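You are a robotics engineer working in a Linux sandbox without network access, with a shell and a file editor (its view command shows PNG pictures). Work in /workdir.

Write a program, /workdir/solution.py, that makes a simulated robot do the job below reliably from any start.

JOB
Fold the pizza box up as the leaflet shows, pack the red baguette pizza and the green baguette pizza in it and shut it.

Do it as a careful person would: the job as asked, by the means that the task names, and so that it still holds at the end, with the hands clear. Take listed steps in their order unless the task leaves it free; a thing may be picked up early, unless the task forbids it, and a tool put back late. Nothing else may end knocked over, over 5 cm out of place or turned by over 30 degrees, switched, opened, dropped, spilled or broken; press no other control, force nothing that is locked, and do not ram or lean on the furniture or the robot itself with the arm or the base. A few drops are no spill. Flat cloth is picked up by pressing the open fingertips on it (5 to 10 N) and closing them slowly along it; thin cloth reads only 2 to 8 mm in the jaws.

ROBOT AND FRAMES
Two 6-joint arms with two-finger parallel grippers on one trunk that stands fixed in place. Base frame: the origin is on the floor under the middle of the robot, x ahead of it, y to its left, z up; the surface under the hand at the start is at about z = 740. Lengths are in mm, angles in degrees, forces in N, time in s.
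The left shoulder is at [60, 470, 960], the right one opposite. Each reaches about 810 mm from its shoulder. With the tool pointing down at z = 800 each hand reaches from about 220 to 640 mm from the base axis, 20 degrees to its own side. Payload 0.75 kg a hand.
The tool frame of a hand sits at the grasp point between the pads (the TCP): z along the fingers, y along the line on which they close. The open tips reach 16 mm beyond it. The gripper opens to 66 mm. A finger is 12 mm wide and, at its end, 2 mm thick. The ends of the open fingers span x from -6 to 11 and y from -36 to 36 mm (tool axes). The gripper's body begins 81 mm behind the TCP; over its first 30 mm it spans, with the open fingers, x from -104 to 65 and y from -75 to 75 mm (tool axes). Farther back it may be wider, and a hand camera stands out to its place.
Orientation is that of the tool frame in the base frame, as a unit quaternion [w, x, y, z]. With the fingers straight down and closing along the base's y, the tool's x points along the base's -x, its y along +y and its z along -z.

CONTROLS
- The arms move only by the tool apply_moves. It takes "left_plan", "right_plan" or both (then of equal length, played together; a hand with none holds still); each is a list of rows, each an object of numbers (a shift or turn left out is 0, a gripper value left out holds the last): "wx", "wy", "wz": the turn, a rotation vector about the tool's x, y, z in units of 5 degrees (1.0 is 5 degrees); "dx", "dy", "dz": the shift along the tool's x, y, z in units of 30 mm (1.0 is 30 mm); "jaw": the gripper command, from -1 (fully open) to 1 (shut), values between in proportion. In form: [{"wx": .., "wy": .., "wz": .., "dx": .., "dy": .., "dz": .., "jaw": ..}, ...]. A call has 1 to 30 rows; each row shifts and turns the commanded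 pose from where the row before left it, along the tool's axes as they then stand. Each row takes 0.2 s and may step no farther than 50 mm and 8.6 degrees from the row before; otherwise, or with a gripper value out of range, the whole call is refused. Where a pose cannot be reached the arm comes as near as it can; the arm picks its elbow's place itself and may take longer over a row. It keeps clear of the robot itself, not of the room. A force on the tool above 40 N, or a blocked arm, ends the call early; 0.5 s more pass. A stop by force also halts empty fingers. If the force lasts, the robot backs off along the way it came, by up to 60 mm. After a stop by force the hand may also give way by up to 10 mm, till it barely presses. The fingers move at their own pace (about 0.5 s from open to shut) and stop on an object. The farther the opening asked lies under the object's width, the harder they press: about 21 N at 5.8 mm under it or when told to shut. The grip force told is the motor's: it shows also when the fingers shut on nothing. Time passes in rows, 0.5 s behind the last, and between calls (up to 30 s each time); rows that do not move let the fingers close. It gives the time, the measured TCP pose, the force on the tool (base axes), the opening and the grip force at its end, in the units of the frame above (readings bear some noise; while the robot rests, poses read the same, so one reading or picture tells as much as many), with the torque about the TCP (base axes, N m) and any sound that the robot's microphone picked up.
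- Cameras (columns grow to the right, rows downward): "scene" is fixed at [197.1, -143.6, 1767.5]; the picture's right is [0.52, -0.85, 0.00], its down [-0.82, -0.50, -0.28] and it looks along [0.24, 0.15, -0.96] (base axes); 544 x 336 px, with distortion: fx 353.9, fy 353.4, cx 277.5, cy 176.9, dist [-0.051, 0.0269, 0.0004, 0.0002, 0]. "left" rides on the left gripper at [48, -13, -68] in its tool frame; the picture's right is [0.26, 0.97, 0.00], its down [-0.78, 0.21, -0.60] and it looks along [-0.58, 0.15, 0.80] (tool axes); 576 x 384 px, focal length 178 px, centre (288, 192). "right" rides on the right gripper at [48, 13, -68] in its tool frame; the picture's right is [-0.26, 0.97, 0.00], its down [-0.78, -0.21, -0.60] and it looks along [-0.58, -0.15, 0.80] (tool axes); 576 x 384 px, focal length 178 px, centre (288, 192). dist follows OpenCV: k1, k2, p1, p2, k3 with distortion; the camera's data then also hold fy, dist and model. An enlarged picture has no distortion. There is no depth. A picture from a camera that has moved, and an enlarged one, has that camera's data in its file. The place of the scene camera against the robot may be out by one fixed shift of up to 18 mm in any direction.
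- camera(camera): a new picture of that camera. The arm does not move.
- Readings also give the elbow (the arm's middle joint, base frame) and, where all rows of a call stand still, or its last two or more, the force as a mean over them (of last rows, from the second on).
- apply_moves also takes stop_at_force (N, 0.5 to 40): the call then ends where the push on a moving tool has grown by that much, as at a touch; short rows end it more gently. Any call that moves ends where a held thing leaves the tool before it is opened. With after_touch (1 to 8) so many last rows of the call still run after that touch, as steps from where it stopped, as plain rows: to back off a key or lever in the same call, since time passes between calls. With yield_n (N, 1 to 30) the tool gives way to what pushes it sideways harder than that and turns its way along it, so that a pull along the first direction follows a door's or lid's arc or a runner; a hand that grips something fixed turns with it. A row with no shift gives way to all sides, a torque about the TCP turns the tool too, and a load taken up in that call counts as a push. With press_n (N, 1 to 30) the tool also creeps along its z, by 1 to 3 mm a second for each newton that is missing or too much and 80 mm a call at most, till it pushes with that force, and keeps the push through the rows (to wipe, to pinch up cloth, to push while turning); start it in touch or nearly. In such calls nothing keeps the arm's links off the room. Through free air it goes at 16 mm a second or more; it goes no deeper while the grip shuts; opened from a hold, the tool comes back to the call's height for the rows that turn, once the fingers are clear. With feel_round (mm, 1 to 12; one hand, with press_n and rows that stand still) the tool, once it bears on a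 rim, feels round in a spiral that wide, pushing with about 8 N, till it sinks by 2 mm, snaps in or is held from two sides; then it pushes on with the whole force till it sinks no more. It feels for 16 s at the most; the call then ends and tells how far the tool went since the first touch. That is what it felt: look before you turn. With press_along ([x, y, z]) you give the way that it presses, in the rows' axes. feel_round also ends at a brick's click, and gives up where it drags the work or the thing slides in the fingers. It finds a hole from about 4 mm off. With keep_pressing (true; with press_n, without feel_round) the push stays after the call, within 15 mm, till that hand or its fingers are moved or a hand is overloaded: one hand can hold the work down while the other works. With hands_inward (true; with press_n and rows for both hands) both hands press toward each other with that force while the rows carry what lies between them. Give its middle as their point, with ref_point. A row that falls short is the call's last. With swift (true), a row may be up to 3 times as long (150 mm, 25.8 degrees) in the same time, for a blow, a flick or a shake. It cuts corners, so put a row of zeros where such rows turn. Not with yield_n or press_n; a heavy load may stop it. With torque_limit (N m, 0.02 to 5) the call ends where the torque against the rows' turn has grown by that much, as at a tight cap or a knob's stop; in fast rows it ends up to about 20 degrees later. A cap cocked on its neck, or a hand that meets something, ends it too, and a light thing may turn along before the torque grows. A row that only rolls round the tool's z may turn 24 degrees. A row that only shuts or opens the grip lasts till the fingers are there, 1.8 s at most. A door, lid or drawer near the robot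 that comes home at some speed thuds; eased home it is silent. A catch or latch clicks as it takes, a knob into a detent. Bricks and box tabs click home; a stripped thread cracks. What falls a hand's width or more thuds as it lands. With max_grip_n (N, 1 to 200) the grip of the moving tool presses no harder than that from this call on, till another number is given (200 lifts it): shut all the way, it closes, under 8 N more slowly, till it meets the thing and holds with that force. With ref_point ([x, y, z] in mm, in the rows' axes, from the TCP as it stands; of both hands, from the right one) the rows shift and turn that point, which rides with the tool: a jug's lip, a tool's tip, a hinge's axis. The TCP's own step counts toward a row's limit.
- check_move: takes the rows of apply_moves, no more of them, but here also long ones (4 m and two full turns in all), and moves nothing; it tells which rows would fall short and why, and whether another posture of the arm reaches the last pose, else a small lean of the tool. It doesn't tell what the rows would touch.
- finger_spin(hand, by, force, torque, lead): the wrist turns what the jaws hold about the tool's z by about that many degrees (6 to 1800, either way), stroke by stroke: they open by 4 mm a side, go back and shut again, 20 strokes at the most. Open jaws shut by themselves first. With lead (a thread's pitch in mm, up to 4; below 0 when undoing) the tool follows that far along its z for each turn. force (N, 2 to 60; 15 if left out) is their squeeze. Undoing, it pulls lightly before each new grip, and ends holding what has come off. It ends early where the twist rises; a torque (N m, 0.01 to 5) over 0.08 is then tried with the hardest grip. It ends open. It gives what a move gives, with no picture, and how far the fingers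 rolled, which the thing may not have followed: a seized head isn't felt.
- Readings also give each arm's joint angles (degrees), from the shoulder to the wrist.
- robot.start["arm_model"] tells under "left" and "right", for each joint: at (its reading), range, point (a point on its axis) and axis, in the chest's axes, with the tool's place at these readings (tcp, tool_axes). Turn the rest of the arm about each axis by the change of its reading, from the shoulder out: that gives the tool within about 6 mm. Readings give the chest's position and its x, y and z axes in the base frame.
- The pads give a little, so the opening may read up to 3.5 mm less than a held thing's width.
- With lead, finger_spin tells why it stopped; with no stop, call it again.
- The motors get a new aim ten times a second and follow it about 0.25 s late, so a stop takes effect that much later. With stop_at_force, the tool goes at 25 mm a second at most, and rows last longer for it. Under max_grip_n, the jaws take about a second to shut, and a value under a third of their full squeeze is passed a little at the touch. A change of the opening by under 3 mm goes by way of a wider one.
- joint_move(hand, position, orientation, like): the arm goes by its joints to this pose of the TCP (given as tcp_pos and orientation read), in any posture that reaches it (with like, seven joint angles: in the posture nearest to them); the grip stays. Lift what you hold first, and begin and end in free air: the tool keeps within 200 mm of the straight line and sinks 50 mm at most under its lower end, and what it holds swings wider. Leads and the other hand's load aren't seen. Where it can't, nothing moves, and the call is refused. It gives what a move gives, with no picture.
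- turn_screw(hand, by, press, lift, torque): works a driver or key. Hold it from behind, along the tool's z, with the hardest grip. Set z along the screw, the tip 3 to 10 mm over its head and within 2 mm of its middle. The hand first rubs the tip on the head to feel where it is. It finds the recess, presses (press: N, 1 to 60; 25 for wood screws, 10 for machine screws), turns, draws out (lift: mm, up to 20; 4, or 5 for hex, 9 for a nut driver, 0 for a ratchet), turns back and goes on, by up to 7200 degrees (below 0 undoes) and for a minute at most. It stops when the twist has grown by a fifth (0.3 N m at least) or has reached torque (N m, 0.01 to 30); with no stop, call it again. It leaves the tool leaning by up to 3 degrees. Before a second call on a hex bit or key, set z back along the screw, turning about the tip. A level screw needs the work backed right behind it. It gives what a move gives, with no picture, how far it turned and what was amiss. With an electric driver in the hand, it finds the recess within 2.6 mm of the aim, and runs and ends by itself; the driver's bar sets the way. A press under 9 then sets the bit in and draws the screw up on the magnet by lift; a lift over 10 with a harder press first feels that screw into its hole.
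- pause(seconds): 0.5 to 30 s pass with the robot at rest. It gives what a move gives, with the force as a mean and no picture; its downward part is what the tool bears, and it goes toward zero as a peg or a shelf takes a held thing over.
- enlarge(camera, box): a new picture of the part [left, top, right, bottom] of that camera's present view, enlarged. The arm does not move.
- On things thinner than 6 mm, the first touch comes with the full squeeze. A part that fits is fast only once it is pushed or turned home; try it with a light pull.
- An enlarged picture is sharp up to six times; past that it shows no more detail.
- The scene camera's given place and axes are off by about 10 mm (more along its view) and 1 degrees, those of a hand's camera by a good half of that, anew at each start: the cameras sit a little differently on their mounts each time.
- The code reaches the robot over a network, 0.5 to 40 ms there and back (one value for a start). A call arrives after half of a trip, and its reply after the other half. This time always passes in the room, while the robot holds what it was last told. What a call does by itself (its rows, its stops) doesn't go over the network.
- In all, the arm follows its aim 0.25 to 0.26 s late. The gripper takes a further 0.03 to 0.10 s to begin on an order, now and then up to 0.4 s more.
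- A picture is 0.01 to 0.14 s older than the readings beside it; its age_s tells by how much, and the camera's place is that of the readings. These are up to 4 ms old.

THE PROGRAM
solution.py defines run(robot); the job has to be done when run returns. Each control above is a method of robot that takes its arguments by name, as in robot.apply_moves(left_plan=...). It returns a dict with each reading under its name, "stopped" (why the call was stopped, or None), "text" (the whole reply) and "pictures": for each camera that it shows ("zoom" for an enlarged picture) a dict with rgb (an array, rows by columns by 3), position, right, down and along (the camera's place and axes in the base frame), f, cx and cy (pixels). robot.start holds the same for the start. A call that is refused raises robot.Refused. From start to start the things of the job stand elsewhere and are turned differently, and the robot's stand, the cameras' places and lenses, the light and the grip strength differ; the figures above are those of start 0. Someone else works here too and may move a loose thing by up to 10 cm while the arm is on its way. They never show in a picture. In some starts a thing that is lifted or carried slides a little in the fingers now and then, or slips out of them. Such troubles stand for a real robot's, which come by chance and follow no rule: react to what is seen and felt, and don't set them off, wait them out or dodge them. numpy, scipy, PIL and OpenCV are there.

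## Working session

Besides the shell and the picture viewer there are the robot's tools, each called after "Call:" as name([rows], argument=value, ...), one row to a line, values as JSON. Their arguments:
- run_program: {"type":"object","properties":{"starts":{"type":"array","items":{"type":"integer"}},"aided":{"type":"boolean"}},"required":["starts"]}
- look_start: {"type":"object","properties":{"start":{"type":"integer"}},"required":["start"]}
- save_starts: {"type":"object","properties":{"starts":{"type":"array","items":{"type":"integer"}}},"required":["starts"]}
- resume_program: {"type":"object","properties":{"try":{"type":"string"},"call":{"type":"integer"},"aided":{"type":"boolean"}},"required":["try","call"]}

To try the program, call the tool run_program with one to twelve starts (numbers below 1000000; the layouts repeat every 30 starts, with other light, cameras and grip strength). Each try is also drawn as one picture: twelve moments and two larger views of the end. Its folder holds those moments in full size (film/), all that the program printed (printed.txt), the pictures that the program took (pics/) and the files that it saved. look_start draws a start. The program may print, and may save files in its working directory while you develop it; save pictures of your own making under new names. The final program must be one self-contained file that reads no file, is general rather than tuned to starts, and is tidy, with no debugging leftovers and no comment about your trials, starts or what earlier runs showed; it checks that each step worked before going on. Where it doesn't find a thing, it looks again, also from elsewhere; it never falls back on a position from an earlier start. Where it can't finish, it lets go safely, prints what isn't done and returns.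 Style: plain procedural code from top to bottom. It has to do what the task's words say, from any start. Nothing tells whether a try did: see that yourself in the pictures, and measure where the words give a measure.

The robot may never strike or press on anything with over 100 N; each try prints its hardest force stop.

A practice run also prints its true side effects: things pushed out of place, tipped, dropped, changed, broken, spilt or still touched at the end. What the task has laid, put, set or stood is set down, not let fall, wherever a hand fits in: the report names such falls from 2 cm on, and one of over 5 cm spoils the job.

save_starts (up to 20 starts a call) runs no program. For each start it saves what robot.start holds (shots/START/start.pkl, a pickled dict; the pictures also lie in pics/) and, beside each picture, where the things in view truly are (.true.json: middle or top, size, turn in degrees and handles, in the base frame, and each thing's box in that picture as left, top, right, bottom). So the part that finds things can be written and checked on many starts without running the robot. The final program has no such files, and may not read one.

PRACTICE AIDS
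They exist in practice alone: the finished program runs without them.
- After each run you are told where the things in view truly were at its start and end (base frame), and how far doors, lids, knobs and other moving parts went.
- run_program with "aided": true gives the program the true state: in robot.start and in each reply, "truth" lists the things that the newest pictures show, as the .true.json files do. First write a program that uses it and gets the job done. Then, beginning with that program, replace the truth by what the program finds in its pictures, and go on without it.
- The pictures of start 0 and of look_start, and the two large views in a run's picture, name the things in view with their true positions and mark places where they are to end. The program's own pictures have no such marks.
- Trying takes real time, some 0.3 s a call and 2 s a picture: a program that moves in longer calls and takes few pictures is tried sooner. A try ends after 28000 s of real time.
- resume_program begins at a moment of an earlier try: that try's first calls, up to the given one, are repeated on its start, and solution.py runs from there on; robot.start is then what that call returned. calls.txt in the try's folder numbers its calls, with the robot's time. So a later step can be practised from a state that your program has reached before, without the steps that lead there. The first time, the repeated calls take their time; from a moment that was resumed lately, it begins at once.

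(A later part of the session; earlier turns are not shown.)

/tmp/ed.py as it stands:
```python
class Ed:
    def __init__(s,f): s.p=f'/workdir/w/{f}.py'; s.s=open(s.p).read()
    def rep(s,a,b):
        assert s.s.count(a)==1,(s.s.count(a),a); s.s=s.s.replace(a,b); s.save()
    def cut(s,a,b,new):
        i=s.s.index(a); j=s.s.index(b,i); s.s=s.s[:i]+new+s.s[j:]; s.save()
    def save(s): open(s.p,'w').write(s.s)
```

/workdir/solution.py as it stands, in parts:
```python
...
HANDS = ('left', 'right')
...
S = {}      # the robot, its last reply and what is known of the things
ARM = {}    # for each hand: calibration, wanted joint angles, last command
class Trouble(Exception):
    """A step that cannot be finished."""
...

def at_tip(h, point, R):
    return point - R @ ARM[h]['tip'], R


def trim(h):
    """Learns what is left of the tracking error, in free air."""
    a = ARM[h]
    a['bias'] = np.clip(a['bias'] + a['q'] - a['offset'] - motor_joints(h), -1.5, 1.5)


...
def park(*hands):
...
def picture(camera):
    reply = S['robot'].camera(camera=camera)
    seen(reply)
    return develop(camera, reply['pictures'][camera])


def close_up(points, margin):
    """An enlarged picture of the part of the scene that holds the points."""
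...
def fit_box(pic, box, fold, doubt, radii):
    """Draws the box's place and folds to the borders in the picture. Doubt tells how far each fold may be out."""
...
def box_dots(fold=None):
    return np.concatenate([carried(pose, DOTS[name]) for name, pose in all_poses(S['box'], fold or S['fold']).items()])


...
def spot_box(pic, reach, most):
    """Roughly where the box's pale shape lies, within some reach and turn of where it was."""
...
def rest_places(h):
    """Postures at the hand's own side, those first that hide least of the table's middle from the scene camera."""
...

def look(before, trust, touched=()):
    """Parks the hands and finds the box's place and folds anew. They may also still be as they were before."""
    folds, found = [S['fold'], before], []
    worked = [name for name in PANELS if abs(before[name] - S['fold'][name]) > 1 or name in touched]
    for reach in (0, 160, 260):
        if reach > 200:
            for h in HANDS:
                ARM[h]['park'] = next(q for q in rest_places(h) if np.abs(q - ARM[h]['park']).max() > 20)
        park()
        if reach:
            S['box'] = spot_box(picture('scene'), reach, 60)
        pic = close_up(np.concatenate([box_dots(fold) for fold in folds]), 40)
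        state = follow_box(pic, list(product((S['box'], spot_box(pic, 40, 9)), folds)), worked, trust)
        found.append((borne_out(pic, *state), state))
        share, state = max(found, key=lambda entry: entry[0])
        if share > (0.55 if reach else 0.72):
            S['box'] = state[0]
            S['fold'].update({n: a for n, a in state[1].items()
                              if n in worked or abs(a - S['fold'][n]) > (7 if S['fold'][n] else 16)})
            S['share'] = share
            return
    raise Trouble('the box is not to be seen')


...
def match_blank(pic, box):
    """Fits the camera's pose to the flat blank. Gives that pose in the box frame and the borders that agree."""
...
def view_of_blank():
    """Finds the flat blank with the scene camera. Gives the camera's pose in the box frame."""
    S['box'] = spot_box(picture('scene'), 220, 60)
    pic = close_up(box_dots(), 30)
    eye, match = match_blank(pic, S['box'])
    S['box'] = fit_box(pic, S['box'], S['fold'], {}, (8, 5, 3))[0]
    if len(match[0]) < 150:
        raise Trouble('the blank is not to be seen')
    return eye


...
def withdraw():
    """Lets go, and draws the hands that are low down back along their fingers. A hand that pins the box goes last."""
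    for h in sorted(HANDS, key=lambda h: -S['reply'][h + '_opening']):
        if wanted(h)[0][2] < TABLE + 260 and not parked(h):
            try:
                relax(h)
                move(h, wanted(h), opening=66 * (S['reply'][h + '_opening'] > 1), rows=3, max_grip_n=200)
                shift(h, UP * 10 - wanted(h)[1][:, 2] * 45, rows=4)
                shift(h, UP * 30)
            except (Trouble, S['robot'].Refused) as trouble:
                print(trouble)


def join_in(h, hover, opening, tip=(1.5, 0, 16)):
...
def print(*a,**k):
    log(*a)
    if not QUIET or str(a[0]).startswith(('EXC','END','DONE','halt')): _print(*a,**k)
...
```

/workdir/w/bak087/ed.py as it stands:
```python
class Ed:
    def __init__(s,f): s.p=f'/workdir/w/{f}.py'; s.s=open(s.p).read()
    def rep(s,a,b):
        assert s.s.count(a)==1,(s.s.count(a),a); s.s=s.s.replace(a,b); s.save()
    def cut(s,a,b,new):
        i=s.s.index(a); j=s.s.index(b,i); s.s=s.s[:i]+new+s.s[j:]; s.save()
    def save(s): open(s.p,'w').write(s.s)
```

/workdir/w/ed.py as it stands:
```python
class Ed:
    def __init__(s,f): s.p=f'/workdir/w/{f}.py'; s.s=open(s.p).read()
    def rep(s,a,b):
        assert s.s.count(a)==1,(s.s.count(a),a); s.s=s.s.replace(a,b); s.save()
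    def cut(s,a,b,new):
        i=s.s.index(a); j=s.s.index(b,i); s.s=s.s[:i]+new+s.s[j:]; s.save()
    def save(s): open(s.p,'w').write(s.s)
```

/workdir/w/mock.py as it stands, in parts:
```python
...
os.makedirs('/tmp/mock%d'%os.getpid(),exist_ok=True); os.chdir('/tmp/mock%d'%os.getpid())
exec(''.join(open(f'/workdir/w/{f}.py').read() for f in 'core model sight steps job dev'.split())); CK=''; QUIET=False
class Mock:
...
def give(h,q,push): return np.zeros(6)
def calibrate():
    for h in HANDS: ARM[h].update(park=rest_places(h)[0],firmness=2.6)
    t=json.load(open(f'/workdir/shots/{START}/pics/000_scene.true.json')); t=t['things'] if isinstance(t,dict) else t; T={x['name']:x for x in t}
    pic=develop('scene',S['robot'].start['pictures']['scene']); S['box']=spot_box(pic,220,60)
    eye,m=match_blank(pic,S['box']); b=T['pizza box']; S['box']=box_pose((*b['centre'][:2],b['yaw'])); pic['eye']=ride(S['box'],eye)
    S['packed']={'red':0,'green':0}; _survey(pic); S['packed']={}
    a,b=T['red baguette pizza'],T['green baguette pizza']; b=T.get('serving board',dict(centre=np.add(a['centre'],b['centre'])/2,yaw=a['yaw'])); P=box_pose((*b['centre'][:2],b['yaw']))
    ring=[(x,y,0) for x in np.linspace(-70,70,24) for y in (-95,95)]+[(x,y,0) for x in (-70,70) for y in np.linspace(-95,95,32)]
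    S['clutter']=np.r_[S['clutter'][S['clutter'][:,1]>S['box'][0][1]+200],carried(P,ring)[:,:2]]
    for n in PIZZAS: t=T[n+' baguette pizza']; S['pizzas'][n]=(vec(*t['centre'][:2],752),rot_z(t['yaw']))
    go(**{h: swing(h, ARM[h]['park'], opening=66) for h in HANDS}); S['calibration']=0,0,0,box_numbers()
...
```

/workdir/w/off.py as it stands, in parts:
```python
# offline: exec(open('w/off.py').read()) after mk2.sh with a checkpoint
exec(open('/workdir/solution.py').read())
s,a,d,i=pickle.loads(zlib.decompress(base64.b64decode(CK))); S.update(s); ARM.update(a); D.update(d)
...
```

```bash
cd /workdir; python3 - <<'E'
exec(open('/workdir/w/ed.py').read())
e=Ed('sight')
e.rep("""def look(before, trust, touched=()):""","""def park_elsewhere():
    \"\"\"Gives the scene camera another view past the arms.\"\"\"
    for h in HANDS:
        ARM[h]['park'] = next(q for q in rest_places(h) if np.abs(q - ARM[h]['park']).max() > 20)
    park()


def look(before, trust, touched=()):""")
e.rep("""        if reach > 200:
            for h in HANDS:
                ARM[h]['park'] = next(q for q in rest_places(h) if np.abs(q - ARM[h]['park']).max() > 20)
        park()
""","""        if reach > 200:
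            park_elsewhere()
        park()
""")
e.cut("""    S['box'] = spot_box(picture('scene'), 220, 60)
    pic = close_up(box_dots(), 30)""","""def calibrate():""","""    for reach in (220, 300, 300):
        S['box'] = spot_box(picture('scene'), reach, 60)
        pic = close_up(box_dots(), 30)
        eye, match = match_blank(pic, S['box'])
        S['box'] = fit_box(pic, S['box'], S['fold'], {}, (8, 5, 3))[0]
        if len(match[0]) >= 150:
            return eye
        park_elsewhere()
    raise Trouble('the blank is not to be seen')


""")
e=Ed('core')
e.cut("def at_tip(","def trim(","")
e=Ed('job')
e.rep("""        print(trouble)
        withdraw()
        look(before, 4""","""        print(f"{step.__name__.replace('_', ' ')}: {trouble}")
        withdraw()
        look(before, 4""")
E
grep -n "at_tip" w/*.py | grep -v "^w/e[0-9]" | head -3
cat > w/mkfinal.py <<'E'
import re,ast,sys,collections
s=''.join(open(f'/workdir/w/{f}.py').read() for f in 'core model sight steps job'.split())
s=re.sub(r"def (watch|seen)\(.*\):\n    pass\n\n\n","",s)
s=re.sub(r"^ *(watch|seen)\(.*\n","",s,flags=re.M)
s=re.sub(r"^ *S\['(share|check|match|z|calibration)'\] = .*\n","",s,flags=re.M)
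s='''"""Folds a pizza box from its flat blank, packs the two baguette pizzas in it and shuts it.

The arms and cameras are first calibrated on the flat blank. From then on the box is a model of hinged panels. Each step
is planned on that model and done with a controlled push, and the model is then fitted to a new picture. A step whose
result is not seen is done again.
"""
'''+s
t=ast.parse(s)
used=collections.Counter(n.id for n in ast.walk(t) if isinstance(n,ast.Name) and isinstance(n.ctx,ast.Load))
import builtins
top=set(dir(builtins))
for n in t.body:
    names=[n.name] if isinstance(n,(ast.FunctionDef,ast.ClassDef)) else [x.id for g in n.targets for x in ast.walk(g) if isinstance(x,ast.Name)] if isinstance(n,ast.Assign) else [a.asname or a.name for a in n.names] if isinstance(n,(ast.Import,ast.ImportFrom)) else []
    top|=set(names)
    for x in names:
        if not used[x] and x!='run': print('unused',x)
for f in t.body:
    if isinstance(f,ast.FunctionDef):
        ld={n.id for n in ast.walk(f) if isinstance(n,ast.Name) and isinstance(n.ctx,ast.Load)}
        st={n.id for n in ast.walk(f) if isinstance(n,ast.Name) and isinstance(n.ctx,ast.Store)}|{a.arg for a in ast.walk(f) if isinstance(a,ast.arg)}|{n.name for n in ast.walk(f) if isinstance(n,(ast.FunctionDef,ast.ExceptHandler)) and n is not f and n.name}
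        if st-ld-{'_'}: print('unused local',f.name,st-ld-{'_'})
        if ld-st-top: print('undefined',f.name,ld-st-top)
for k in set(re.findall(r"S\['(\w+)'\]",s)):
    if len(re.findall(r"S(\[|\.get\(|\.setdefault\()'%s'"%k,s))<2: print('key once',k)
open(sys.argv[1] if len(sys.argv)>1 else '/workdir/solution.py','w').write(s); print(len(s.split('\n')),'lines, longest',max(map(len,s.split('\n'))))
E
python3 w/mkfinal.py /tmp/final.py; cat w/mock.py | head -70
```

```text
w/prim.py:13:    P=lambda z: at_tip(h,box_point(u,v,z),R)
w/prim.py:27:    d=box_dir(*d); E=box_point(*E); P=lambda s,z: at_tip(h,E+d*s+UP*z,R)
w/prim.py:51:        both(h,at_tip(h,box_point(s*(91.5+L*cos(b)),v,.5+L*sin(b)),R),box_dir(-s*N,0,Fz))
key once base
2089 lines, longest 141
# runs the whole job on a kinematic mock: mock.py s ...
import pickle,time,sys,json,os
os.makedirs('/tmp/mock%d'%os.getpid(),exist_ok=True); os.chdir('/tmp/mock%d'%os.getpid())
exec(''.join(open(f'/workdir/w/{f}.py').read() for f in 'core model sight steps job dev'.split())); CK=''; QUIET=False
class Mock:
    class Refused(Exception): pass
    def __init__(s,st):
        s.start=st; S['reply']=st; s.pose={h:read_pose(h) for h in HANDS}; s.q={h:read_joints(h) for h in HANDS}; s.o=dict.fromkeys(HANDS,66.)
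    def reply(s):
        r=dict(text='click click' if D.get('op')=='fold_wall' else '',stopped=None,time_s=0)
        for h in HANDS:
            x,y,z,w=Rotation.from_matrix(s.pose[h][1]).as_quat(); q=s.q[h]; g=SIGN[h]
            r.update({h+'_tcp_pos':s.pose[h][0],h+'_orientation':[w,x,y,z],h+'_joint angles':[g*q[0],q[1],0,q[2],g*q[3],q[4],g*q[5]],h+'_opening':s.o[h],h+'_finger_force':17,h+'_ft_force':-ARM.get(h,{}).get('push',np.zeros(3)),h+'_wrist_torque':[0,0,0]})
        return r
    def joint_move(s,hand,position,orientation,like):
        w,x,y,z=orientation; s.pose[hand]=vec(*position),Rotation.from_quat([x,y,z,w]).as_matrix(); j=like; g=SIGN[hand]; s.q[hand]=vec(g*j[0],j[1],j[3],g*j[4],j[5],g*j[6]); return s.reply()
    def pause(s,seconds): return s.reply()
    def apply_moves(s,**k):
        json.dumps(k)
        for h in HANDS:
            rows=k.get(h+'_plan',[]); assert len(rows)<=30
            for r in rows:
                s.pose[h]=ride(s.pose[h],(vec(r['dx'],r['dy'],r['dz'])*30,turn(vec(r['wx'],r['wy'],r['wz'])*5)))
                s.q[h],m=solve_chain(shoulder(h),s.pose[h],s.q[h])
                if m<-3: say('SHORT',D.get('op'),h,round(m))
                if 'jaw' in r: s.o[h]=max((1-r['jaw'])*33,{'lift':length_of(D['name']) if D.get('op')=='lift' else 0,'pack':42}.get(D.get('op'),2.5) if D.get('op') else 0)
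        return s.reply()
def give(h,q,push): return np.zeros(6)
def calibrate():
    for h in HANDS: ARM[h].update(park=rest_places(h)[0],firmness=2.6)
    t=json.load(open(f'/workdir/shots/{START}/pics/000_scene.true.json')); t=t['things'] if isinstance(t,dict) else t; T={x['name']:x for x in t}
    pic=develop('scene',S['robot'].start['pictures']['scene']); S['box']=spot_box(pic,220,60)
    eye,m=match_blank(pic,S['box']); b=T['pizza box']; S['box']=box_pose((*b['centre'][:2],b['yaw'])); pic['eye']=ride(S['box'],eye)
    S['packed']={'red':0,'green':0}; _survey(pic); S['packed']={}
    a,b=T['red baguette pizza'],T['green baguette pizza']; b=T.get('serving board',dict(centre=np.add(a['centre'],b['centre'])/2,yaw=a['yaw'])); P=box_pose((*b['centre'][:2],b['yaw']))
    ring=[(x,y,0) for x in np.linspace(-70,70,24) for y in (-95,95)]+[(x,y,0) for x in (-70,70) for y in np.linspace(-95,95,32)]
    S['clutter']=np.r_[S['clutter'][S['clutter'][:,1]>S['box'][0][1]+200],carried(P,ring)[:,:2]]
    for n in PIZZAS: t=T[n+' baguette pizza']; S['pizzas'][n]=(vec(*t['centre'][:2],752),rot_z(t['yaw']))
    go(**{h: swing(h, ARM[h]['park'], opening=66) for h in HANDS}); S['calibration']=0,0,0,box_numbers()
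STAGES[0]=('',calibrate); _survey=survey
survey=picture=find_pizza=inspect_pizza=check_unmoved=lambda *a:0
def look(*a): park(); S['fold'].update({n:np.float64(a) for n,a in S['fold'].items()})
def find_pizza(n):
    if n not in S['pizzas']: S['pizzas'][n]=ride(S['box'],D['pk'][n])
_ap=all_packed
def all_packed():
    D['pk']=dict(S['packed']); return _ap()
_a2=attempt
def attempt(plan,step,*d):
    D['name']=d[0] if d else ''; ok=_a2(plan,step,*d); D['op']=None; return ok
checkpoint=lambda:0
OUT=[]
def _print(*a,file=None,**k):
    if not file: OUT.append(' '.join(map(str,a)))
for START in map(int,sys.argv[1:]):
    S.clear(); ARM.clear(); D.clear(); D.update(calls=0); OUT[:]=[]; t=time.process_time()
    run(Mock(pickle.load(open(f'/workdir/shots/{START}/start.pkl','rb'))))
    o=[]
    for l in OUT:
        w=l.split()
        if re.match(r'c\d+ ',l):
            m=re.search(r' ([lr]-?\d+) (\S+) q',l)
            if w[1]=='drag': o.append('>'+(m[2] if m else '?'))
            elif not m or int(m[1][1:])<5: o.append(''.join(w[1:3]) +':'+(m[1] if m else 'X'))
        elif not l.startswith('   z') and (not o or o[-1]!='['+l.strip()+']'): o.append('['+l.strip()+']')
    sys.stdout.write(f"{START} "+' '.join(o)[:900]+' %.0fs\n'%(time.process_time()-t)); sys.stdout.flush()
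```

```bash
cd /workdir; (python3 w/mock.py 0 > /tmp/m0.txt 2>&1 & python3 w/mock.py 24 > /tmp/m1.txt 2>&1; wait); cat /tmp/m0.txt /tmp/m1.txt; python3 w/mkfinal.py; python3 -m py_compile solution.py; mkdir -p w/bak092; cp w/{core,model,sight,steps,job,dev}.py solution.py w/bak092/; grep -n "watch\|seen(" solution.py | head
```

```text
0 [cal 0 0.00 0.00 417,54,12 edge 258.0 ['red', 'green'] 2s] >400,100,0 [TEXT click click] >415,100,0 >400,100,-10 packred:r2 packgreen:r3 [DONE] [END 35s cpu 33 sim 0 calls 630] 33s
24 [cal 0 0.00 0.00 373,101,-18 edge 210.0 ['red', 'green'] 2s] >385,115,0 [TEXT click click] packred:r-2 >385,85,0 packgreen:r-5 [DONE] [END 49s cpu 46 sim 0 calls 608] 45s
key once base
2089 lines, longest 141
```

Call:
run_program(starts=[60,64,66,67,68,69,70,71,72,73,84,85], aided=false)

```text
start 60: the program ran to its end; ended at 1644 s after 859 calls; force stops 0; side effects: none; picture: runs/092_start60/film.png
truly, at the start (base frame, mm): pizza box middle [417.0, 54.0, 741.0], turned 12.0 degrees; red baguette pizza middle [440.0, -222.0, 761.0], turned 101.0 degrees; pizza box inside top [417.0, 55.0, 743.0], turned 12.0 degrees; green baguette pizza middle [450.0, -290.0, 761.0], turned 96.0 degrees; pizza box left side middle [302.0, 29.0, 741.0], turned to 0.0 degrees (shut 90.0, open 0.0); pizza box left back ear middle [277.0, 149.0, 741.0], turned to 0.0 degrees (shut 90.0, open 0.0); serving board middle [445.0, -256.0, 746.0], turned 98.0 degrees; pizza box back wall middle [392.0, 174.0, 741.0], turned to -0.0 degrees (shut 90.0, open 0.0); red napkin middle [386.0, -502.0, 757.0], its own corners [[403.0, -572.0, 741.0], [484.0, -477.0, 764.0], [423.0, -379.0, 741.0], [307.0, -512.0, 741.0]], 34% lying open;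 pizza box left front ear middle [327.0, -91.0, 741.0], turned to -0.0 degrees (shut 90.0, open 0.0); pizza box left lid wing middle [262.0, 271.0, 741.0], turned to 0.0 degrees (shut 90.0, open 0.0); pizza box front wall middle [443.0, -67.0, 741.0], turned to -0.0 degrees (shut 90.0, open 0.0); pizza box lid middle [368.0, 290.0, 741.0], turned to 0.0 degrees (shut 90.0, open 0.0); pizza box wall top middle [449.0, -96.0, 741.0], turned to -0.0 degrees (shut 90.0, open 0.0); pizza box inner wall middle [455.0, -125.0, 741.0], turned to -0.0 degrees (shut 90.0, open 0.0); pizza box right side middle [533.0, 78.0, 741.0], turned to 0.0 degrees (shut 90.0, open 0.0)
truly, at the end (base frame, mm): pizza box middle [417.0, 91.0, 741.0], turned -4.0 degrees; red baguette pizza middle [451.0, 96.0, 752.0], turned -5.0 degrees; pizza box inside top [417.0, 93.0, 743.0], turned -4.0 degrees; red napkin middle [386.0, -502.0, 757.0], its own corners [[403.0, -572.0, 741.0], [484.0, -477.0, 764.0], [423.0, -379.0, 741.0], [307.0, -512.0, 741.0]], 34% lying open; brown pot lid middle [441.0, 552.0, 747.0], turned 90.0 degrees; brown pot lid middle [441.0, 640.0, 747.0], turned 90.0 degrees; serving board middle [445.0, -256.0, 746.0], turned 98.0 degrees; blue pot lid middle [536.0, 552.0, 747.0], turned 90.0 degrees; red pot lid middle [536.0, 640.0, 747.0], turned 90.0 degrees; yoghurt maker middle [429.0, 830.0, 761.0], turned -90.0 degrees; yellow dish cloth middle [614.0, -503.0, 754.0], its own corners [[714.0, -504.0, 751.0], [663.0, -465.0, 741.0], [511.0, -477.0, 741.0], [633.0, -617.0, 742.0]], 37% lying open; pizza box back wall middle [424.0, 188.0, 768.0], turned to 87.7 degrees (shut 90.0, open 0.0); timer knob middle [626.0, 630.0, 749.0], turned -20.0 degrees
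truly, parts that move: pizza box left side turns from 90 (shut) to 0 (open) degrees: 0 at the start, 0 to 155.1 on the way, 89.7 at the end; pizza box left back ear turns from 90 (shut) to 0 (open) degrees: 0 at the start, -51.9 to 155.7 on the way, 89.5 at the end; pizza box back wall turns from 90 (shut) to 0 (open) degrees: -0 at the start, -1.3 to 90.5 on the way, 87.7 at the end; pizza box left front ear turns from 90 (shut) to 0 (open) degrees: -0 at the start, -51.6 to 154.6 on the way, 89.6 at the end; pizza box left lid wing turns from 90 (shut) to 0 (open) degrees: 0 at the start, 0 to 154.6 on the way, 88.1 at the end; pizza box front wall turns from 90 (shut) to 0 (open) degrees: -0 at the start, -1.1 to 90.5 on the way, 89.5 at the end; pizza box lid turns from 90 (shut) to 0 (open) degrees: 0 at the start, -1.4 to 94.3 on the way, 94.3 at the end; pizza box wall top turns from 90 (shut) to 0 (open) degrees: -0 at the start, -0.1 to 98 on the way, 89.7 at the end
lift: the far side slipped from the fingers
The box is folded, packed and shut.

start 64: the program ran to its end; ended at 1717 s after 916 calls; force stops 1, the hardest at 40 N; side effects: none; picture: runs/092_start64/film.png
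truly, at the start (base frame, mm): pizza box middle [350.0, 154.0, 741.0], turned 17.0 degrees; red baguette pizza middle [501.0, -138.0, 761.0], turned 115.0 degrees; pizza box inside top [349.0, 155.0, 743.0], turned 17.0 degrees; green baguette pizza middle [527.0, -201.0, 761.0], turned 110.0 degrees; pizza box right side middle [463.0, 188.0, 741.0], turned to 0.0 degrees (shut 90.0, open 0.0); pizza box front wall middle [386.0, 36.0, 741.0], turned to -0.0 degrees (shut 90.0, open 0.0); pizza box right front ear middle [499.0, 71.0, 741.0], turned to -0.0 degrees (shut 90.0, open 0.0); pizza box back wall middle [314.0, 272.0, 741.0], turned to -0.0 degrees (shut 90.0, open 0.0); pizza box wall top middle [395.0, 7.0, 741.0], turned to -0.0 degrees (shut 90.0, open 0.0); pizza box left side middle [237.0, 119.0, 741.0], turned to 0.0 degrees (shut 90.0, open 0.0); pizza box right back ear middle [427.0, 305.0, 741.0], turned to 0.0 degrees (shut 90.0, open 0.0); pizza box inner wall middle [404.0, -21.0, 741.0], turned to -0.0 degrees (shut 90.0, open 0.0); pizza box left front ear middle [273.0, 2.0, 741.0], turned to -0.0 degrees (shut 90.0, open 0.0); pizza box left back ear middle [201.0, 236.0, 741.0], turned to 0.0 degrees (shut 90.0, open 0.0); pizza box lid middle [279.0, 384.0, 741.0], turned to -0.0 degrees (shut 90.0, open 0.0); pizza box right lid wing middle [381.0, 419.0, 741.0], turned to 0.0 degrees (shut 90.0, open 0.0)
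truly, at the end (base frame, mm): pizza box middle [415.0, 89.0, 741.0], turned -4.0 degrees; red baguette pizza middle [444.0, 97.0, 752.0], turned 176.0 degrees; pizza box inside top [415.0, 91.0, 743.0], turned -4.0 degrees; green baguette pizza middle [384.0, 101.0, 752.0], turned 176.0 degrees; red napkin middle [336.0, -402.0, 757.0], its own corners [[353.0, -472.0, 741.0], [434.0, -377.0, 764.0], [373.0, -279.0, 741.0], [257.0, -412.0, 741.0]], 34% lying open; brown pot lid middle [391.0, 652.0, 747.0], turned 90.0 degrees; blue pot lid middle [486.0, 652.0, 747.0], turned 90.0 degrees; brown pot lid middle [391.0, 740.0, 747.0], turned 90.0 degrees; pizza box back wall middle [422.0, 186.0, 768.0], turned to 88.1 degrees (shut 90.0, open 0.0); yellow dish cloth middle [564.0, -403.0, 754.0], its own corners [[664.0, -404.0, 751.0], [613.0, -365.0, 741.0], [461.0, -377.0, 741.0], [583.0, -517.0, 742.0]], 37% lying open; pizza box right back ear middle [484.0, 178.0, 768.0], turned to 89.5 degrees (shut 90.0, open 0.0); serving board middle [519.0, -173.0, 746.0], turned 112.0 degrees; pizza box left lid wing middle [328.0, 99.0, 770.0], turned to 89.5 degrees (shut 90.0, open 0.0); pizza box lid middle [415.0, 96.0, 791.0], turned to 93.8 degrees (shut 90.0, open 0.0); pizza box left side middle [323.0, 96.0, 768.0], turned to 89.6 degrees (shut 90.0, open 0.0)
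truly, parts that move: pizza box right side turns from 90 (shut) to 0 (open) degrees: 0 at the start, 0 to 149 on the way, 89.6 at the end; pizza box front wall turns from 90 (shut) to 0 (open) degrees: -0 at the start, -0.9 to 90.5 on the way, 89.5 at the end; pizza box right front ear turns from 90 (shut) to 0 (open) degrees: -0 at the start, -29.9 to 136.8 on the way, 89.6 at the end; pizza box back wall turns from 90 (shut) to 0 (open) degrees: -0 at the start, -1.3 to 90.5 on the way, 88.1 at the end; pizza box wall top turns from 90 (shut) to 0 (open) degrees: -0 at the start, -0 to 97.3 on the way, 90.4 at the end; pizza box left side turns from 90 (shut) to 0 (open) degrees: 0 at the start, 0 to 150.5 on the way, 89.6 at the end; pizza box right back ear turns from 90 (shut) to 0 (open) degrees: 0 at the start, -30.4 to 160.3 on the way, 89.5 at the end; pizza box inner wall turns from 90 (shut) to 0 (open) degrees: -0 at the start, -0.1 to 109.9 on the way, 88.8 at the end
lift: the arm stopped: stopped in row 1 (left hand): the force on the tool passed its limit at 40 N (the readings are from after the stop); the commanded pose is now the measured one
The box is folded, packed and shut.

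start 66: the program ran to its end; ended at 1936 s after 1008 calls; force stops 0; side effects: none; picture: runs/092_start66/film.png
truly, at the start (base frame, mm): pizza box middle [484.0, 218.0, 741.0], turned -5.0 degrees; red baguette pizza middle [408.0, -108.0, 761.0], turned 5.0 degrees; pizza box inside top [484.0, 220.0, 743.0], turned -5.0 degrees; green baguette pizza middle [340.0, -110.0, 761.0], turned 0.0 degrees; pizza box left side middle [366.0, 228.0, 741.0], turned to 0.0 degrees (shut 90.0, open 0.0); serving board middle [374.0, -109.0, 746.0], turned 2.0 degrees; pizza box left back ear middle [377.0, 350.0, 741.0], turned to 0.0 degrees (shut 90.0, open 0.0); pizza box left front ear middle [356.0, 106.0, 741.0], turned to -0.0 degrees (shut 90.0, open 0.0); pizza box back wall middle [495.0, 341.0, 741.0], turned to -0.0 degrees (shut 90.0, open 0.0); pizza box front wall middle [473.0, 95.0, 741.0], turned to -0.0 degrees (shut 90.0, open 0.0); pizza box wall top middle [471.0, 65.0, 741.0], turned to -0.0 degrees (shut 90.0, open 0.0); pizza box inner wall middle [468.0, 36.0, 741.0], turned to -0.0 degrees (shut 90.0, open 0.0); pizza box left lid wing middle [398.0, 471.0, 741.0], turned to 0.0 degrees (shut 90.0, open 0.0); pizza box right side middle [602.0, 208.0, 741.0], turned to 0.0 degrees (shut 90.0, open 0.0); red napkin middle [386.0, -352.0, 757.0], its own corners [[403.0, -422.0, 741.0], [484.0, -327.0, 764.0], [423.0, -228.0, 741.0], [308.0, -362.0, 741.0]], 34% lying open; pizza box lid middle [505.0, 458.0, 741.0], turned to 0.0 degrees (shut 90.0, open 0.0)
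truly, at the end (base frame, mm): pizza box middle [380.0, 108.0, 741.0], turned -3.0 degrees; red baguette pizza middle [348.0, 116.0, 752.0], turned -2.0 degrees; pizza box inside top [380.0, 110.0, 743.0], turned -3.0 degrees; green baguette pizza middle [409.0, 121.0, 752.0], turned -4.0 degrees; pizza box lid flap middle [386.0, 231.0, 976.0], turned to 58.3 degrees (shut 90.0, open 0.0); red napkin middle [386.0, -352.0, 757.0], its own corners [[403.0, -422.0, 741.0], [484.0, -327.0, 764.0], [423.0, -228.0, 741.0], [308.0, -362.0, 741.0]], 34% lying open; pizza box lid middle [387.0, 244.0, 873.0], turned to 39.2 degrees (shut 90.0, open 0.0); pizza box left lid wing middle [299.0, 228.0, 877.0], turned to 89.7 degrees (shut 90.0, open 0.0); pizza box right lid wing middle [473.0, 219.0, 877.0], turned to 90.5 degrees (shut 90.0, open 0.0); yellow dish cloth middle [615.0, -353.0, 754.0], its own corners [[714.0, -354.0, 751.0], [663.0, -315.0, 741.0], [511.0, -327.0, 741.0], [634.0, -466.0, 742.0]], 37% lying open; pizza box back wall middle [386.0, 223.0, 761.0], turned to 48.1 degrees (shut 90.0, open 0.0); brown pot lid middle [441.0, 702.0, 747.0], turned 90.0 degrees; pizza box left back ear middle [323.0, 205.0, 768.0], turned to 89.3 degrees (shut 90.0, open 0.0); pizza box right back ear middle [447.0, 198.0, 768.0], turned to 89.3 degrees (shut 90.0, open 0.0); blue pot lid middle [536.0, 702.0, 747.0], turned 90.0 degrees; serving board middle [375.0, -114.0, 746.0], turned 1.0 degrees
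truly, parts that move: pizza box left side turns from 90 (shut) to 0 (open) degrees: 0 at the start, 0 to 157.6 on the way, 89.8 at the end; pizza box left back ear turns from 90 (shut) to 0 (open) degrees: 0 at the start, -63 to 160.3 on the way, 89.3 at the end; pizza box left front ear turns from 90 (shut) to 0 (open) degrees: -0 at the start, -62.6 to 154.1 on the way, 89.6 at the end; pizza box back wall turns from 90 (shut) to 0 (open) degrees: -0 at the start, -1.2 to 90.6 on the way, 48.1 at the end; pizza box front wall turns from 90 (shut) to 0 (open) degrees: -0 at the start, -0.3 to 91.1 on the way, 89.5 at the end; pizza box wall top turns from 90 (shut) to 0 (open) degrees: -0 at the start, -0.1 to 97 on the way, 90.2 at the end; pizza box inner wall turns from 90 (shut) to 0 (open) degrees: -0 at the start, -0.1 to 109.5 on the way, 89.1 at the end; pizza box left lid wing turns from 90 (shut) to 0 (open) degrees: 0 at the start, 0 to 161.9 on the way, 89.7 at the end
lift: the near side slipped from the fingers
lift: the near side slipped from the fingers
lift: the far wing slipped from the fingers
lift: the far wing slipped from the fingers
lift: the far wing slipped from the fingers
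overfold: the far wing lies askew in the fingers
overfold: the far wing lies askew in the fingers
shut lid: the left hand is caught
the box is not to be seen. Not done: shut the box.

start 67: the program ran to its end; ended at 1732 s after 875 calls; force stops 0; side effects: none; picture: runs/092_start67/film.png
truly, at the start (base frame, mm): pizza box middle [454.0, 203.0, 741.0], turned 0.0 degrees; red baguette pizza middle [377.0, -86.0, 761.0], turned 63.0 degrees; pizza box inside top [454.0, 205.0, 743.0], turned 0.0 degrees; green baguette pizza middle [342.0, -145.0, 761.0], turned 58.0 degrees; serving board middle [359.0, -115.0, 746.0], turned 60.0 degrees; pizza box left front ear middle [337.0, 80.0, 741.0], turned to -0.0 degrees (shut 90.0, open 0.0); pizza box inner wall middle [455.0, 20.0, 741.0], turned to -0.0 degrees (shut 90.0, open 0.0); pizza box wall top middle [455.0, 50.0, 741.0], turned to -0.0 degrees (shut 90.0, open 0.0); pizza box front wall middle [455.0, 80.0, 741.0], turned to -0.0 degrees (shut 90.0, open 0.0); pizza box left side middle [336.0, 202.0, 741.0], turned to 0.0 degrees (shut 90.0, open 0.0); pizza box left back ear middle [336.0, 325.0, 741.0], turned to 0.0 degrees (shut 90.0, open 0.0); red napkin middle [336.0, -352.0, 757.0], its own corners [[353.0, -422.0, 741.0], [434.0, -327.0, 764.0], [373.0, -229.0, 741.0], [257.0, -362.0, 741.0]], 34% lying open; pizza box back wall middle [454.0, 326.0, 741.0], turned to -0.0 degrees (shut 90.0, open 0.0); pizza box left lid wing middle [346.0, 447.0, 741.0], turned to 0.0 degrees (shut 90.0, open 0.0); pizza box right front ear middle [573.0, 81.0, 741.0], turned to -0.0 degrees (shut 90.0, open 0.0); pizza box lid middle [454.0, 444.0, 741.0], turned to 0.0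 degrees (shut 90.0, open 0.0)
truly, at the end (base frame, mm): pizza box middle [406.0, 89.0, 741.0], turned -10.0 degrees; red baguette pizza middle [439.0, 97.0, 752.0], turned -10.0 degrees; pizza box inside top [406.0, 91.0, 743.0], turned -10.0 degrees; green baguette pizza middle [376.0, 98.0, 752.0], turned 169.0 degrees; red napkin middle [336.0, -352.0, 757.0], its own corners [[353.0, -422.0, 741.0], [434.0, -327.0, 764.0], [373.0, -229.0, 741.0], [257.0, -362.0, 741.0]], 34% lying open; blue pot lid middle [486.0, 702.0, 747.0], turned 90.0 degrees; yellow dish cloth middle [564.0, -353.0, 754.0], its own corners [[664.0, -354.0, 751.0], [613.0, -315.0, 741.0], [461.0, -327.0, 741.0], [583.0, -467.0, 742.0]], 37% lying open; serving board middle [359.0, -115.0, 746.0], turned 60.0 degrees; red pot lid middle [486.0, 790.0, 747.0], turned 90.0 degrees
truly, parts that move: pizza box left front ear turns from 90 (shut) to 0 (open) degrees: -0 at the start, -38.6 to 153.8 on the way, 89.6 at the end; pizza box inner wall turns from 90 (shut) to 0 (open) degrees: -0 at the start, -0.1 to 109.6 on the way, 88.9 at the end; pizza box wall top turns from 90 (shut) to 0 (open) degrees: -0 at the start, -0.5 to 97.5 on the way, 90.4 at the end; pizza box front wall turns from 90 (shut) to 0 (open) degrees: -0 at the start, -0.4 to 90.5 on the way, 89.5 at the end; pizza box left side turns from 90 (shut) to 0 (open) degrees: 0 at the start, 0 to 150.9 on the way, 89.9 at the end; pizza box left back ear turns from 90 (shut) to 0 (open) degrees: 0 at the start, -39.1 to 153.3 on the way, 89.5 at the end; pizza box back wall turns from 90 (shut) to 0 (open) degrees: -0 at the start, -0.5 to 90.5 on the way, 87.7 at the end; pizza box left lid wing turns from 90 (shut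) to 0 (open) degrees: 0 at the start, 0 to 162.9 on the way, 89.7 at the end
The box is folded, packed and shut.

start 68: the program ran to its end; ended at 1814 s after 966 calls; force stops 0; side effects: none; picture: runs/092_start68/film.png
truly, at the start (base frame, mm): pizza box middle [409.0, 123.0, 741.0], turned -4.0 degrees; red baguette pizza middle [485.0, -225.0, 761.0], turned 1.0 degrees; pizza box inside top [409.0, 125.0, 743.0], turned -4.0 degrees; green baguette pizza middle [417.0, -222.0, 761.0], turned -4.0 degrees; pizza box left side middle [291.0, 132.0, 741.0], turned to 0.0 degrees (shut 90.0, open 0.0); serving board middle [451.0, -223.0, 746.0], turned -2.0 degrees; pizza box inner wall middle [396.0, -59.0, 741.0], turned to -0.0 degrees (shut 90.0, open 0.0); pizza box left back ear middle [300.0, 254.0, 741.0], turned to 0.0 degrees (shut 90.0, open 0.0); pizza box wall top middle [398.0, -30.0, 741.0], turned to -0.0 degrees (shut 90.0, open 0.0); pizza box back wall middle [418.0, 246.0, 741.0], turned to -0.0 degrees (shut 90.0, open 0.0); pizza box left front ear middle [282.0, 9.0, 741.0], turned to -0.0 degrees (shut 90.0, open 0.0); pizza box front wall middle [400.0, 0.0, 741.0], turned to -0.0 degrees (shut 90.0, open 0.0); pizza box right side middle [527.0, 115.0, 741.0], turned to 0.0 degrees (shut 90.0, open 0.0); pizza box left lid wing middle [319.0, 375.0, 741.0], turned to 0.0 degrees (shut 90.0, open 0.0); pizza box right back ear middle [535.0, 237.0, 741.0], turned to 0.0 degrees (shut 90.0, open 0.0); pizza box right front ear middle [518.0, -7.0, 741.0], turned to -0.0 degrees (shut 90.0, open 0.0)
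truly, at the end (base frame, mm): pizza box middle [413.0, 83.0, 741.0], turned -3.0 degrees; red baguette pizza middle [448.0, 92.0, 752.0], turned -4.0 degrees; pizza box inside top [413.0, 85.0, 743.0], turned -3.0 degrees; green baguette pizza middle [384.0, 86.0, 752.0], turned -3.0 degrees; red napkin middle [386.0, -452.0, 757.0], its own corners [[403.0, -522.0, 741.0], [484.0, -427.0, 764.0], [423.0, -329.0, 741.0], [307.0, -462.0, 741.0]], 34% lying open; brown pot lid middle [441.0, 602.0, 747.0], turned 90.0 degrees; serving board middle [451.0, -223.0, 746.0], turned -3.0 degrees; brown pot lid middle [441.0, 690.0, 747.0], turned 90.0 degrees; pizza box left back ear middle [356.0, 180.0, 768.0], turned to 89.8 degrees (shut 90.0, open 0.0); blue pot lid middle [536.0, 602.0, 747.0], turned 90.0 degrees; pizza box back wall middle [419.0, 180.0, 768.0], turned to 88.1 degrees (shut 90.0, open 0.0); yellow dish cloth middle [614.0, -453.0, 754.0], its own corners [[714.0, -454.0, 751.0], [663.0, -415.0, 741.0], [511.0, -427.0, 741.0], [633.0, -567.0, 742.0]], 37% lying open; red pot lid middle [536.0, 690.0, 747.0], turned 90.0 degrees; pizza box right back ear middle [481.0, 173.0, 768.0], turned to 89.8 degrees (shut 90.0, open 0.0); pizza box left lid wing middle [326.0, 92.0, 770.0], turned to 89.1 degrees (shut 90.0, open 0.0)
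truly, parts that move: pizza box left side turns from 90 (shut) to 0 (open) degrees: 0 at the start, 0 to 157.3 on the way, 89.6 at the end; pizza box inner wall turns from 90 (shut) to 0 (open) degrees: -0 at the start, -0.1 to 109.1 on the way, 88.5 at the end; pizza box left back ear turns from 90 (shut) to 0 (open) degrees: 0 at the start, -62.2 to 160.9 on the way, 89.8 at the end; pizza box wall top turns from 90 (shut) to 0 (open) degrees: -0 at the start, -0.3 to 97.4 on the way, 90.7 at the end; pizza box back wall turns from 90 (shut) to 0 (open) degrees: -0 at the start, -0.5 to 90.5 on the way, 88.1 at the end; pizza box left front ear turns from 90 (shut) to 0 (open) degrees: -0 at the start, -61.9 to 152.2 on the way, 89.6 at the end; pizza box front wall turns from 90 (shut) to 0 (open) degrees: -0 at the start, -0.2 to 90.6 on the way, 89.5 at the end; pizza box right side turns from 90 (shut) to 0 (open) degrees: 0 at the start, 0 to 146.3 on the way, 89.6 at the end
lift: the far side slipped from the fingers
lift: the near side slipped from the fingers
lift: the near side slipped from the fingers
lift: the near side slipped from the fingers
fold wall: the left hand finds no free way
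lift: the far wing slipped from the fingers
lift: the far wing slipped from the fingers
The box is folded, packed and shut.

start 69: the program ran to its end; ended at 1804 s after 921 calls; force stops 0; side effects: none; picture: runs/092_start69/film.png
truly, at the start (base frame, mm): pizza box middle [494.0, 224.0, 741.0], turned 12.0 degrees; red baguette pizza middle [402.0, -87.0, 761.0], turned 88.0 degrees; pizza box inside top [493.0, 226.0, 743.0], turned 12.0 degrees; green baguette pizza middle [396.0, -155.0, 761.0], turned 83.0 degrees; pizza box left side middle [378.0, 200.0, 741.0], turned to 0.0 degrees (shut 90.0, open 0.0); pizza box left back ear middle [353.0, 319.0, 741.0], turned to 0.0 degrees (shut 90.0, open 0.0); pizza box back wall middle [468.0, 345.0, 741.0], turned to -0.0 degrees (shut 90.0, open 0.0); pizza box left front ear middle [404.0, 80.0, 741.0], turned to -0.0 degrees (shut 90.0, open 0.0); pizza box left lid wing middle [337.0, 441.0, 741.0], turned to 0.0 degrees (shut 90.0, open 0.0); pizza box front wall middle [520.0, 104.0, 741.0], turned to -0.0 degrees (shut 90.0, open 0.0); serving board middle [399.0, -121.0, 746.0], turned 85.0 degrees; pizza box lid middle [443.0, 460.0, 741.0], turned to 0.0 degrees (shut 90.0, open 0.0); pizza box right side middle [609.0, 249.0, 741.0], turned to 0.0 degrees (shut 90.0, open 0.0); pizza box right back ear middle [584.0, 369.0, 741.0], turned to 0.0 degrees (shut 90.0, open 0.0); pizza box wall top middle [526.0, 75.0, 741.0], turned to -0.0 degrees (shut 90.0, open 0.0); pizza box inner wall middle [532.0, 46.0, 741.0], turned to -0.0 degrees (shut 90.0, open 0.0)
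truly, at the end (base frame, mm): pizza box middle [401.0, 99.0, 741.0], turned -9.0 degrees; red baguette pizza middle [375.0, 113.0, 752.0], turned -10.0 degrees; pizza box inside top [402.0, 101.0, 743.0], turned -9.0 degrees; green baguette pizza middle [436.0, 103.0, 752.0], turned -9.0 degrees; red napkin middle [386.0, -352.0, 757.0], its own corners [[403.0, -422.0, 741.0], [484.0, -327.0, 764.0], [423.0, -228.0, 741.0], [308.0, -362.0, 741.0]], 34% lying open; brown pot lid middle [441.0, 702.0, 747.0], turned 90.0 degrees; brown pot lid middle [441.0, 790.0, 747.0], turned 90.0 degrees; serving board middle [399.0, -121.0, 746.0], turned 85.0 degrees; blue pot lid middle [536.0, 702.0, 747.0], turned 90.0 degrees; yellow dish cloth middle [615.0, -353.0, 754.0], its own corners [[714.0, -354.0, 751.0], [663.0, -315.0, 741.0], [511.0, -327.0, 741.0], [634.0, -466.0, 742.0]], 37% lying open; pizza box left back ear middle [354.0, 201.0, 768.0], turned to 89.8 degrees (shut 90.0, open 0.0); red pot lid middle [536.0, 790.0, 747.0], turned 90.0 degrees; pizza box back wall middle [416.0, 196.0, 768.0], turned to 87.9 degrees (shut 90.0, open 0.0)
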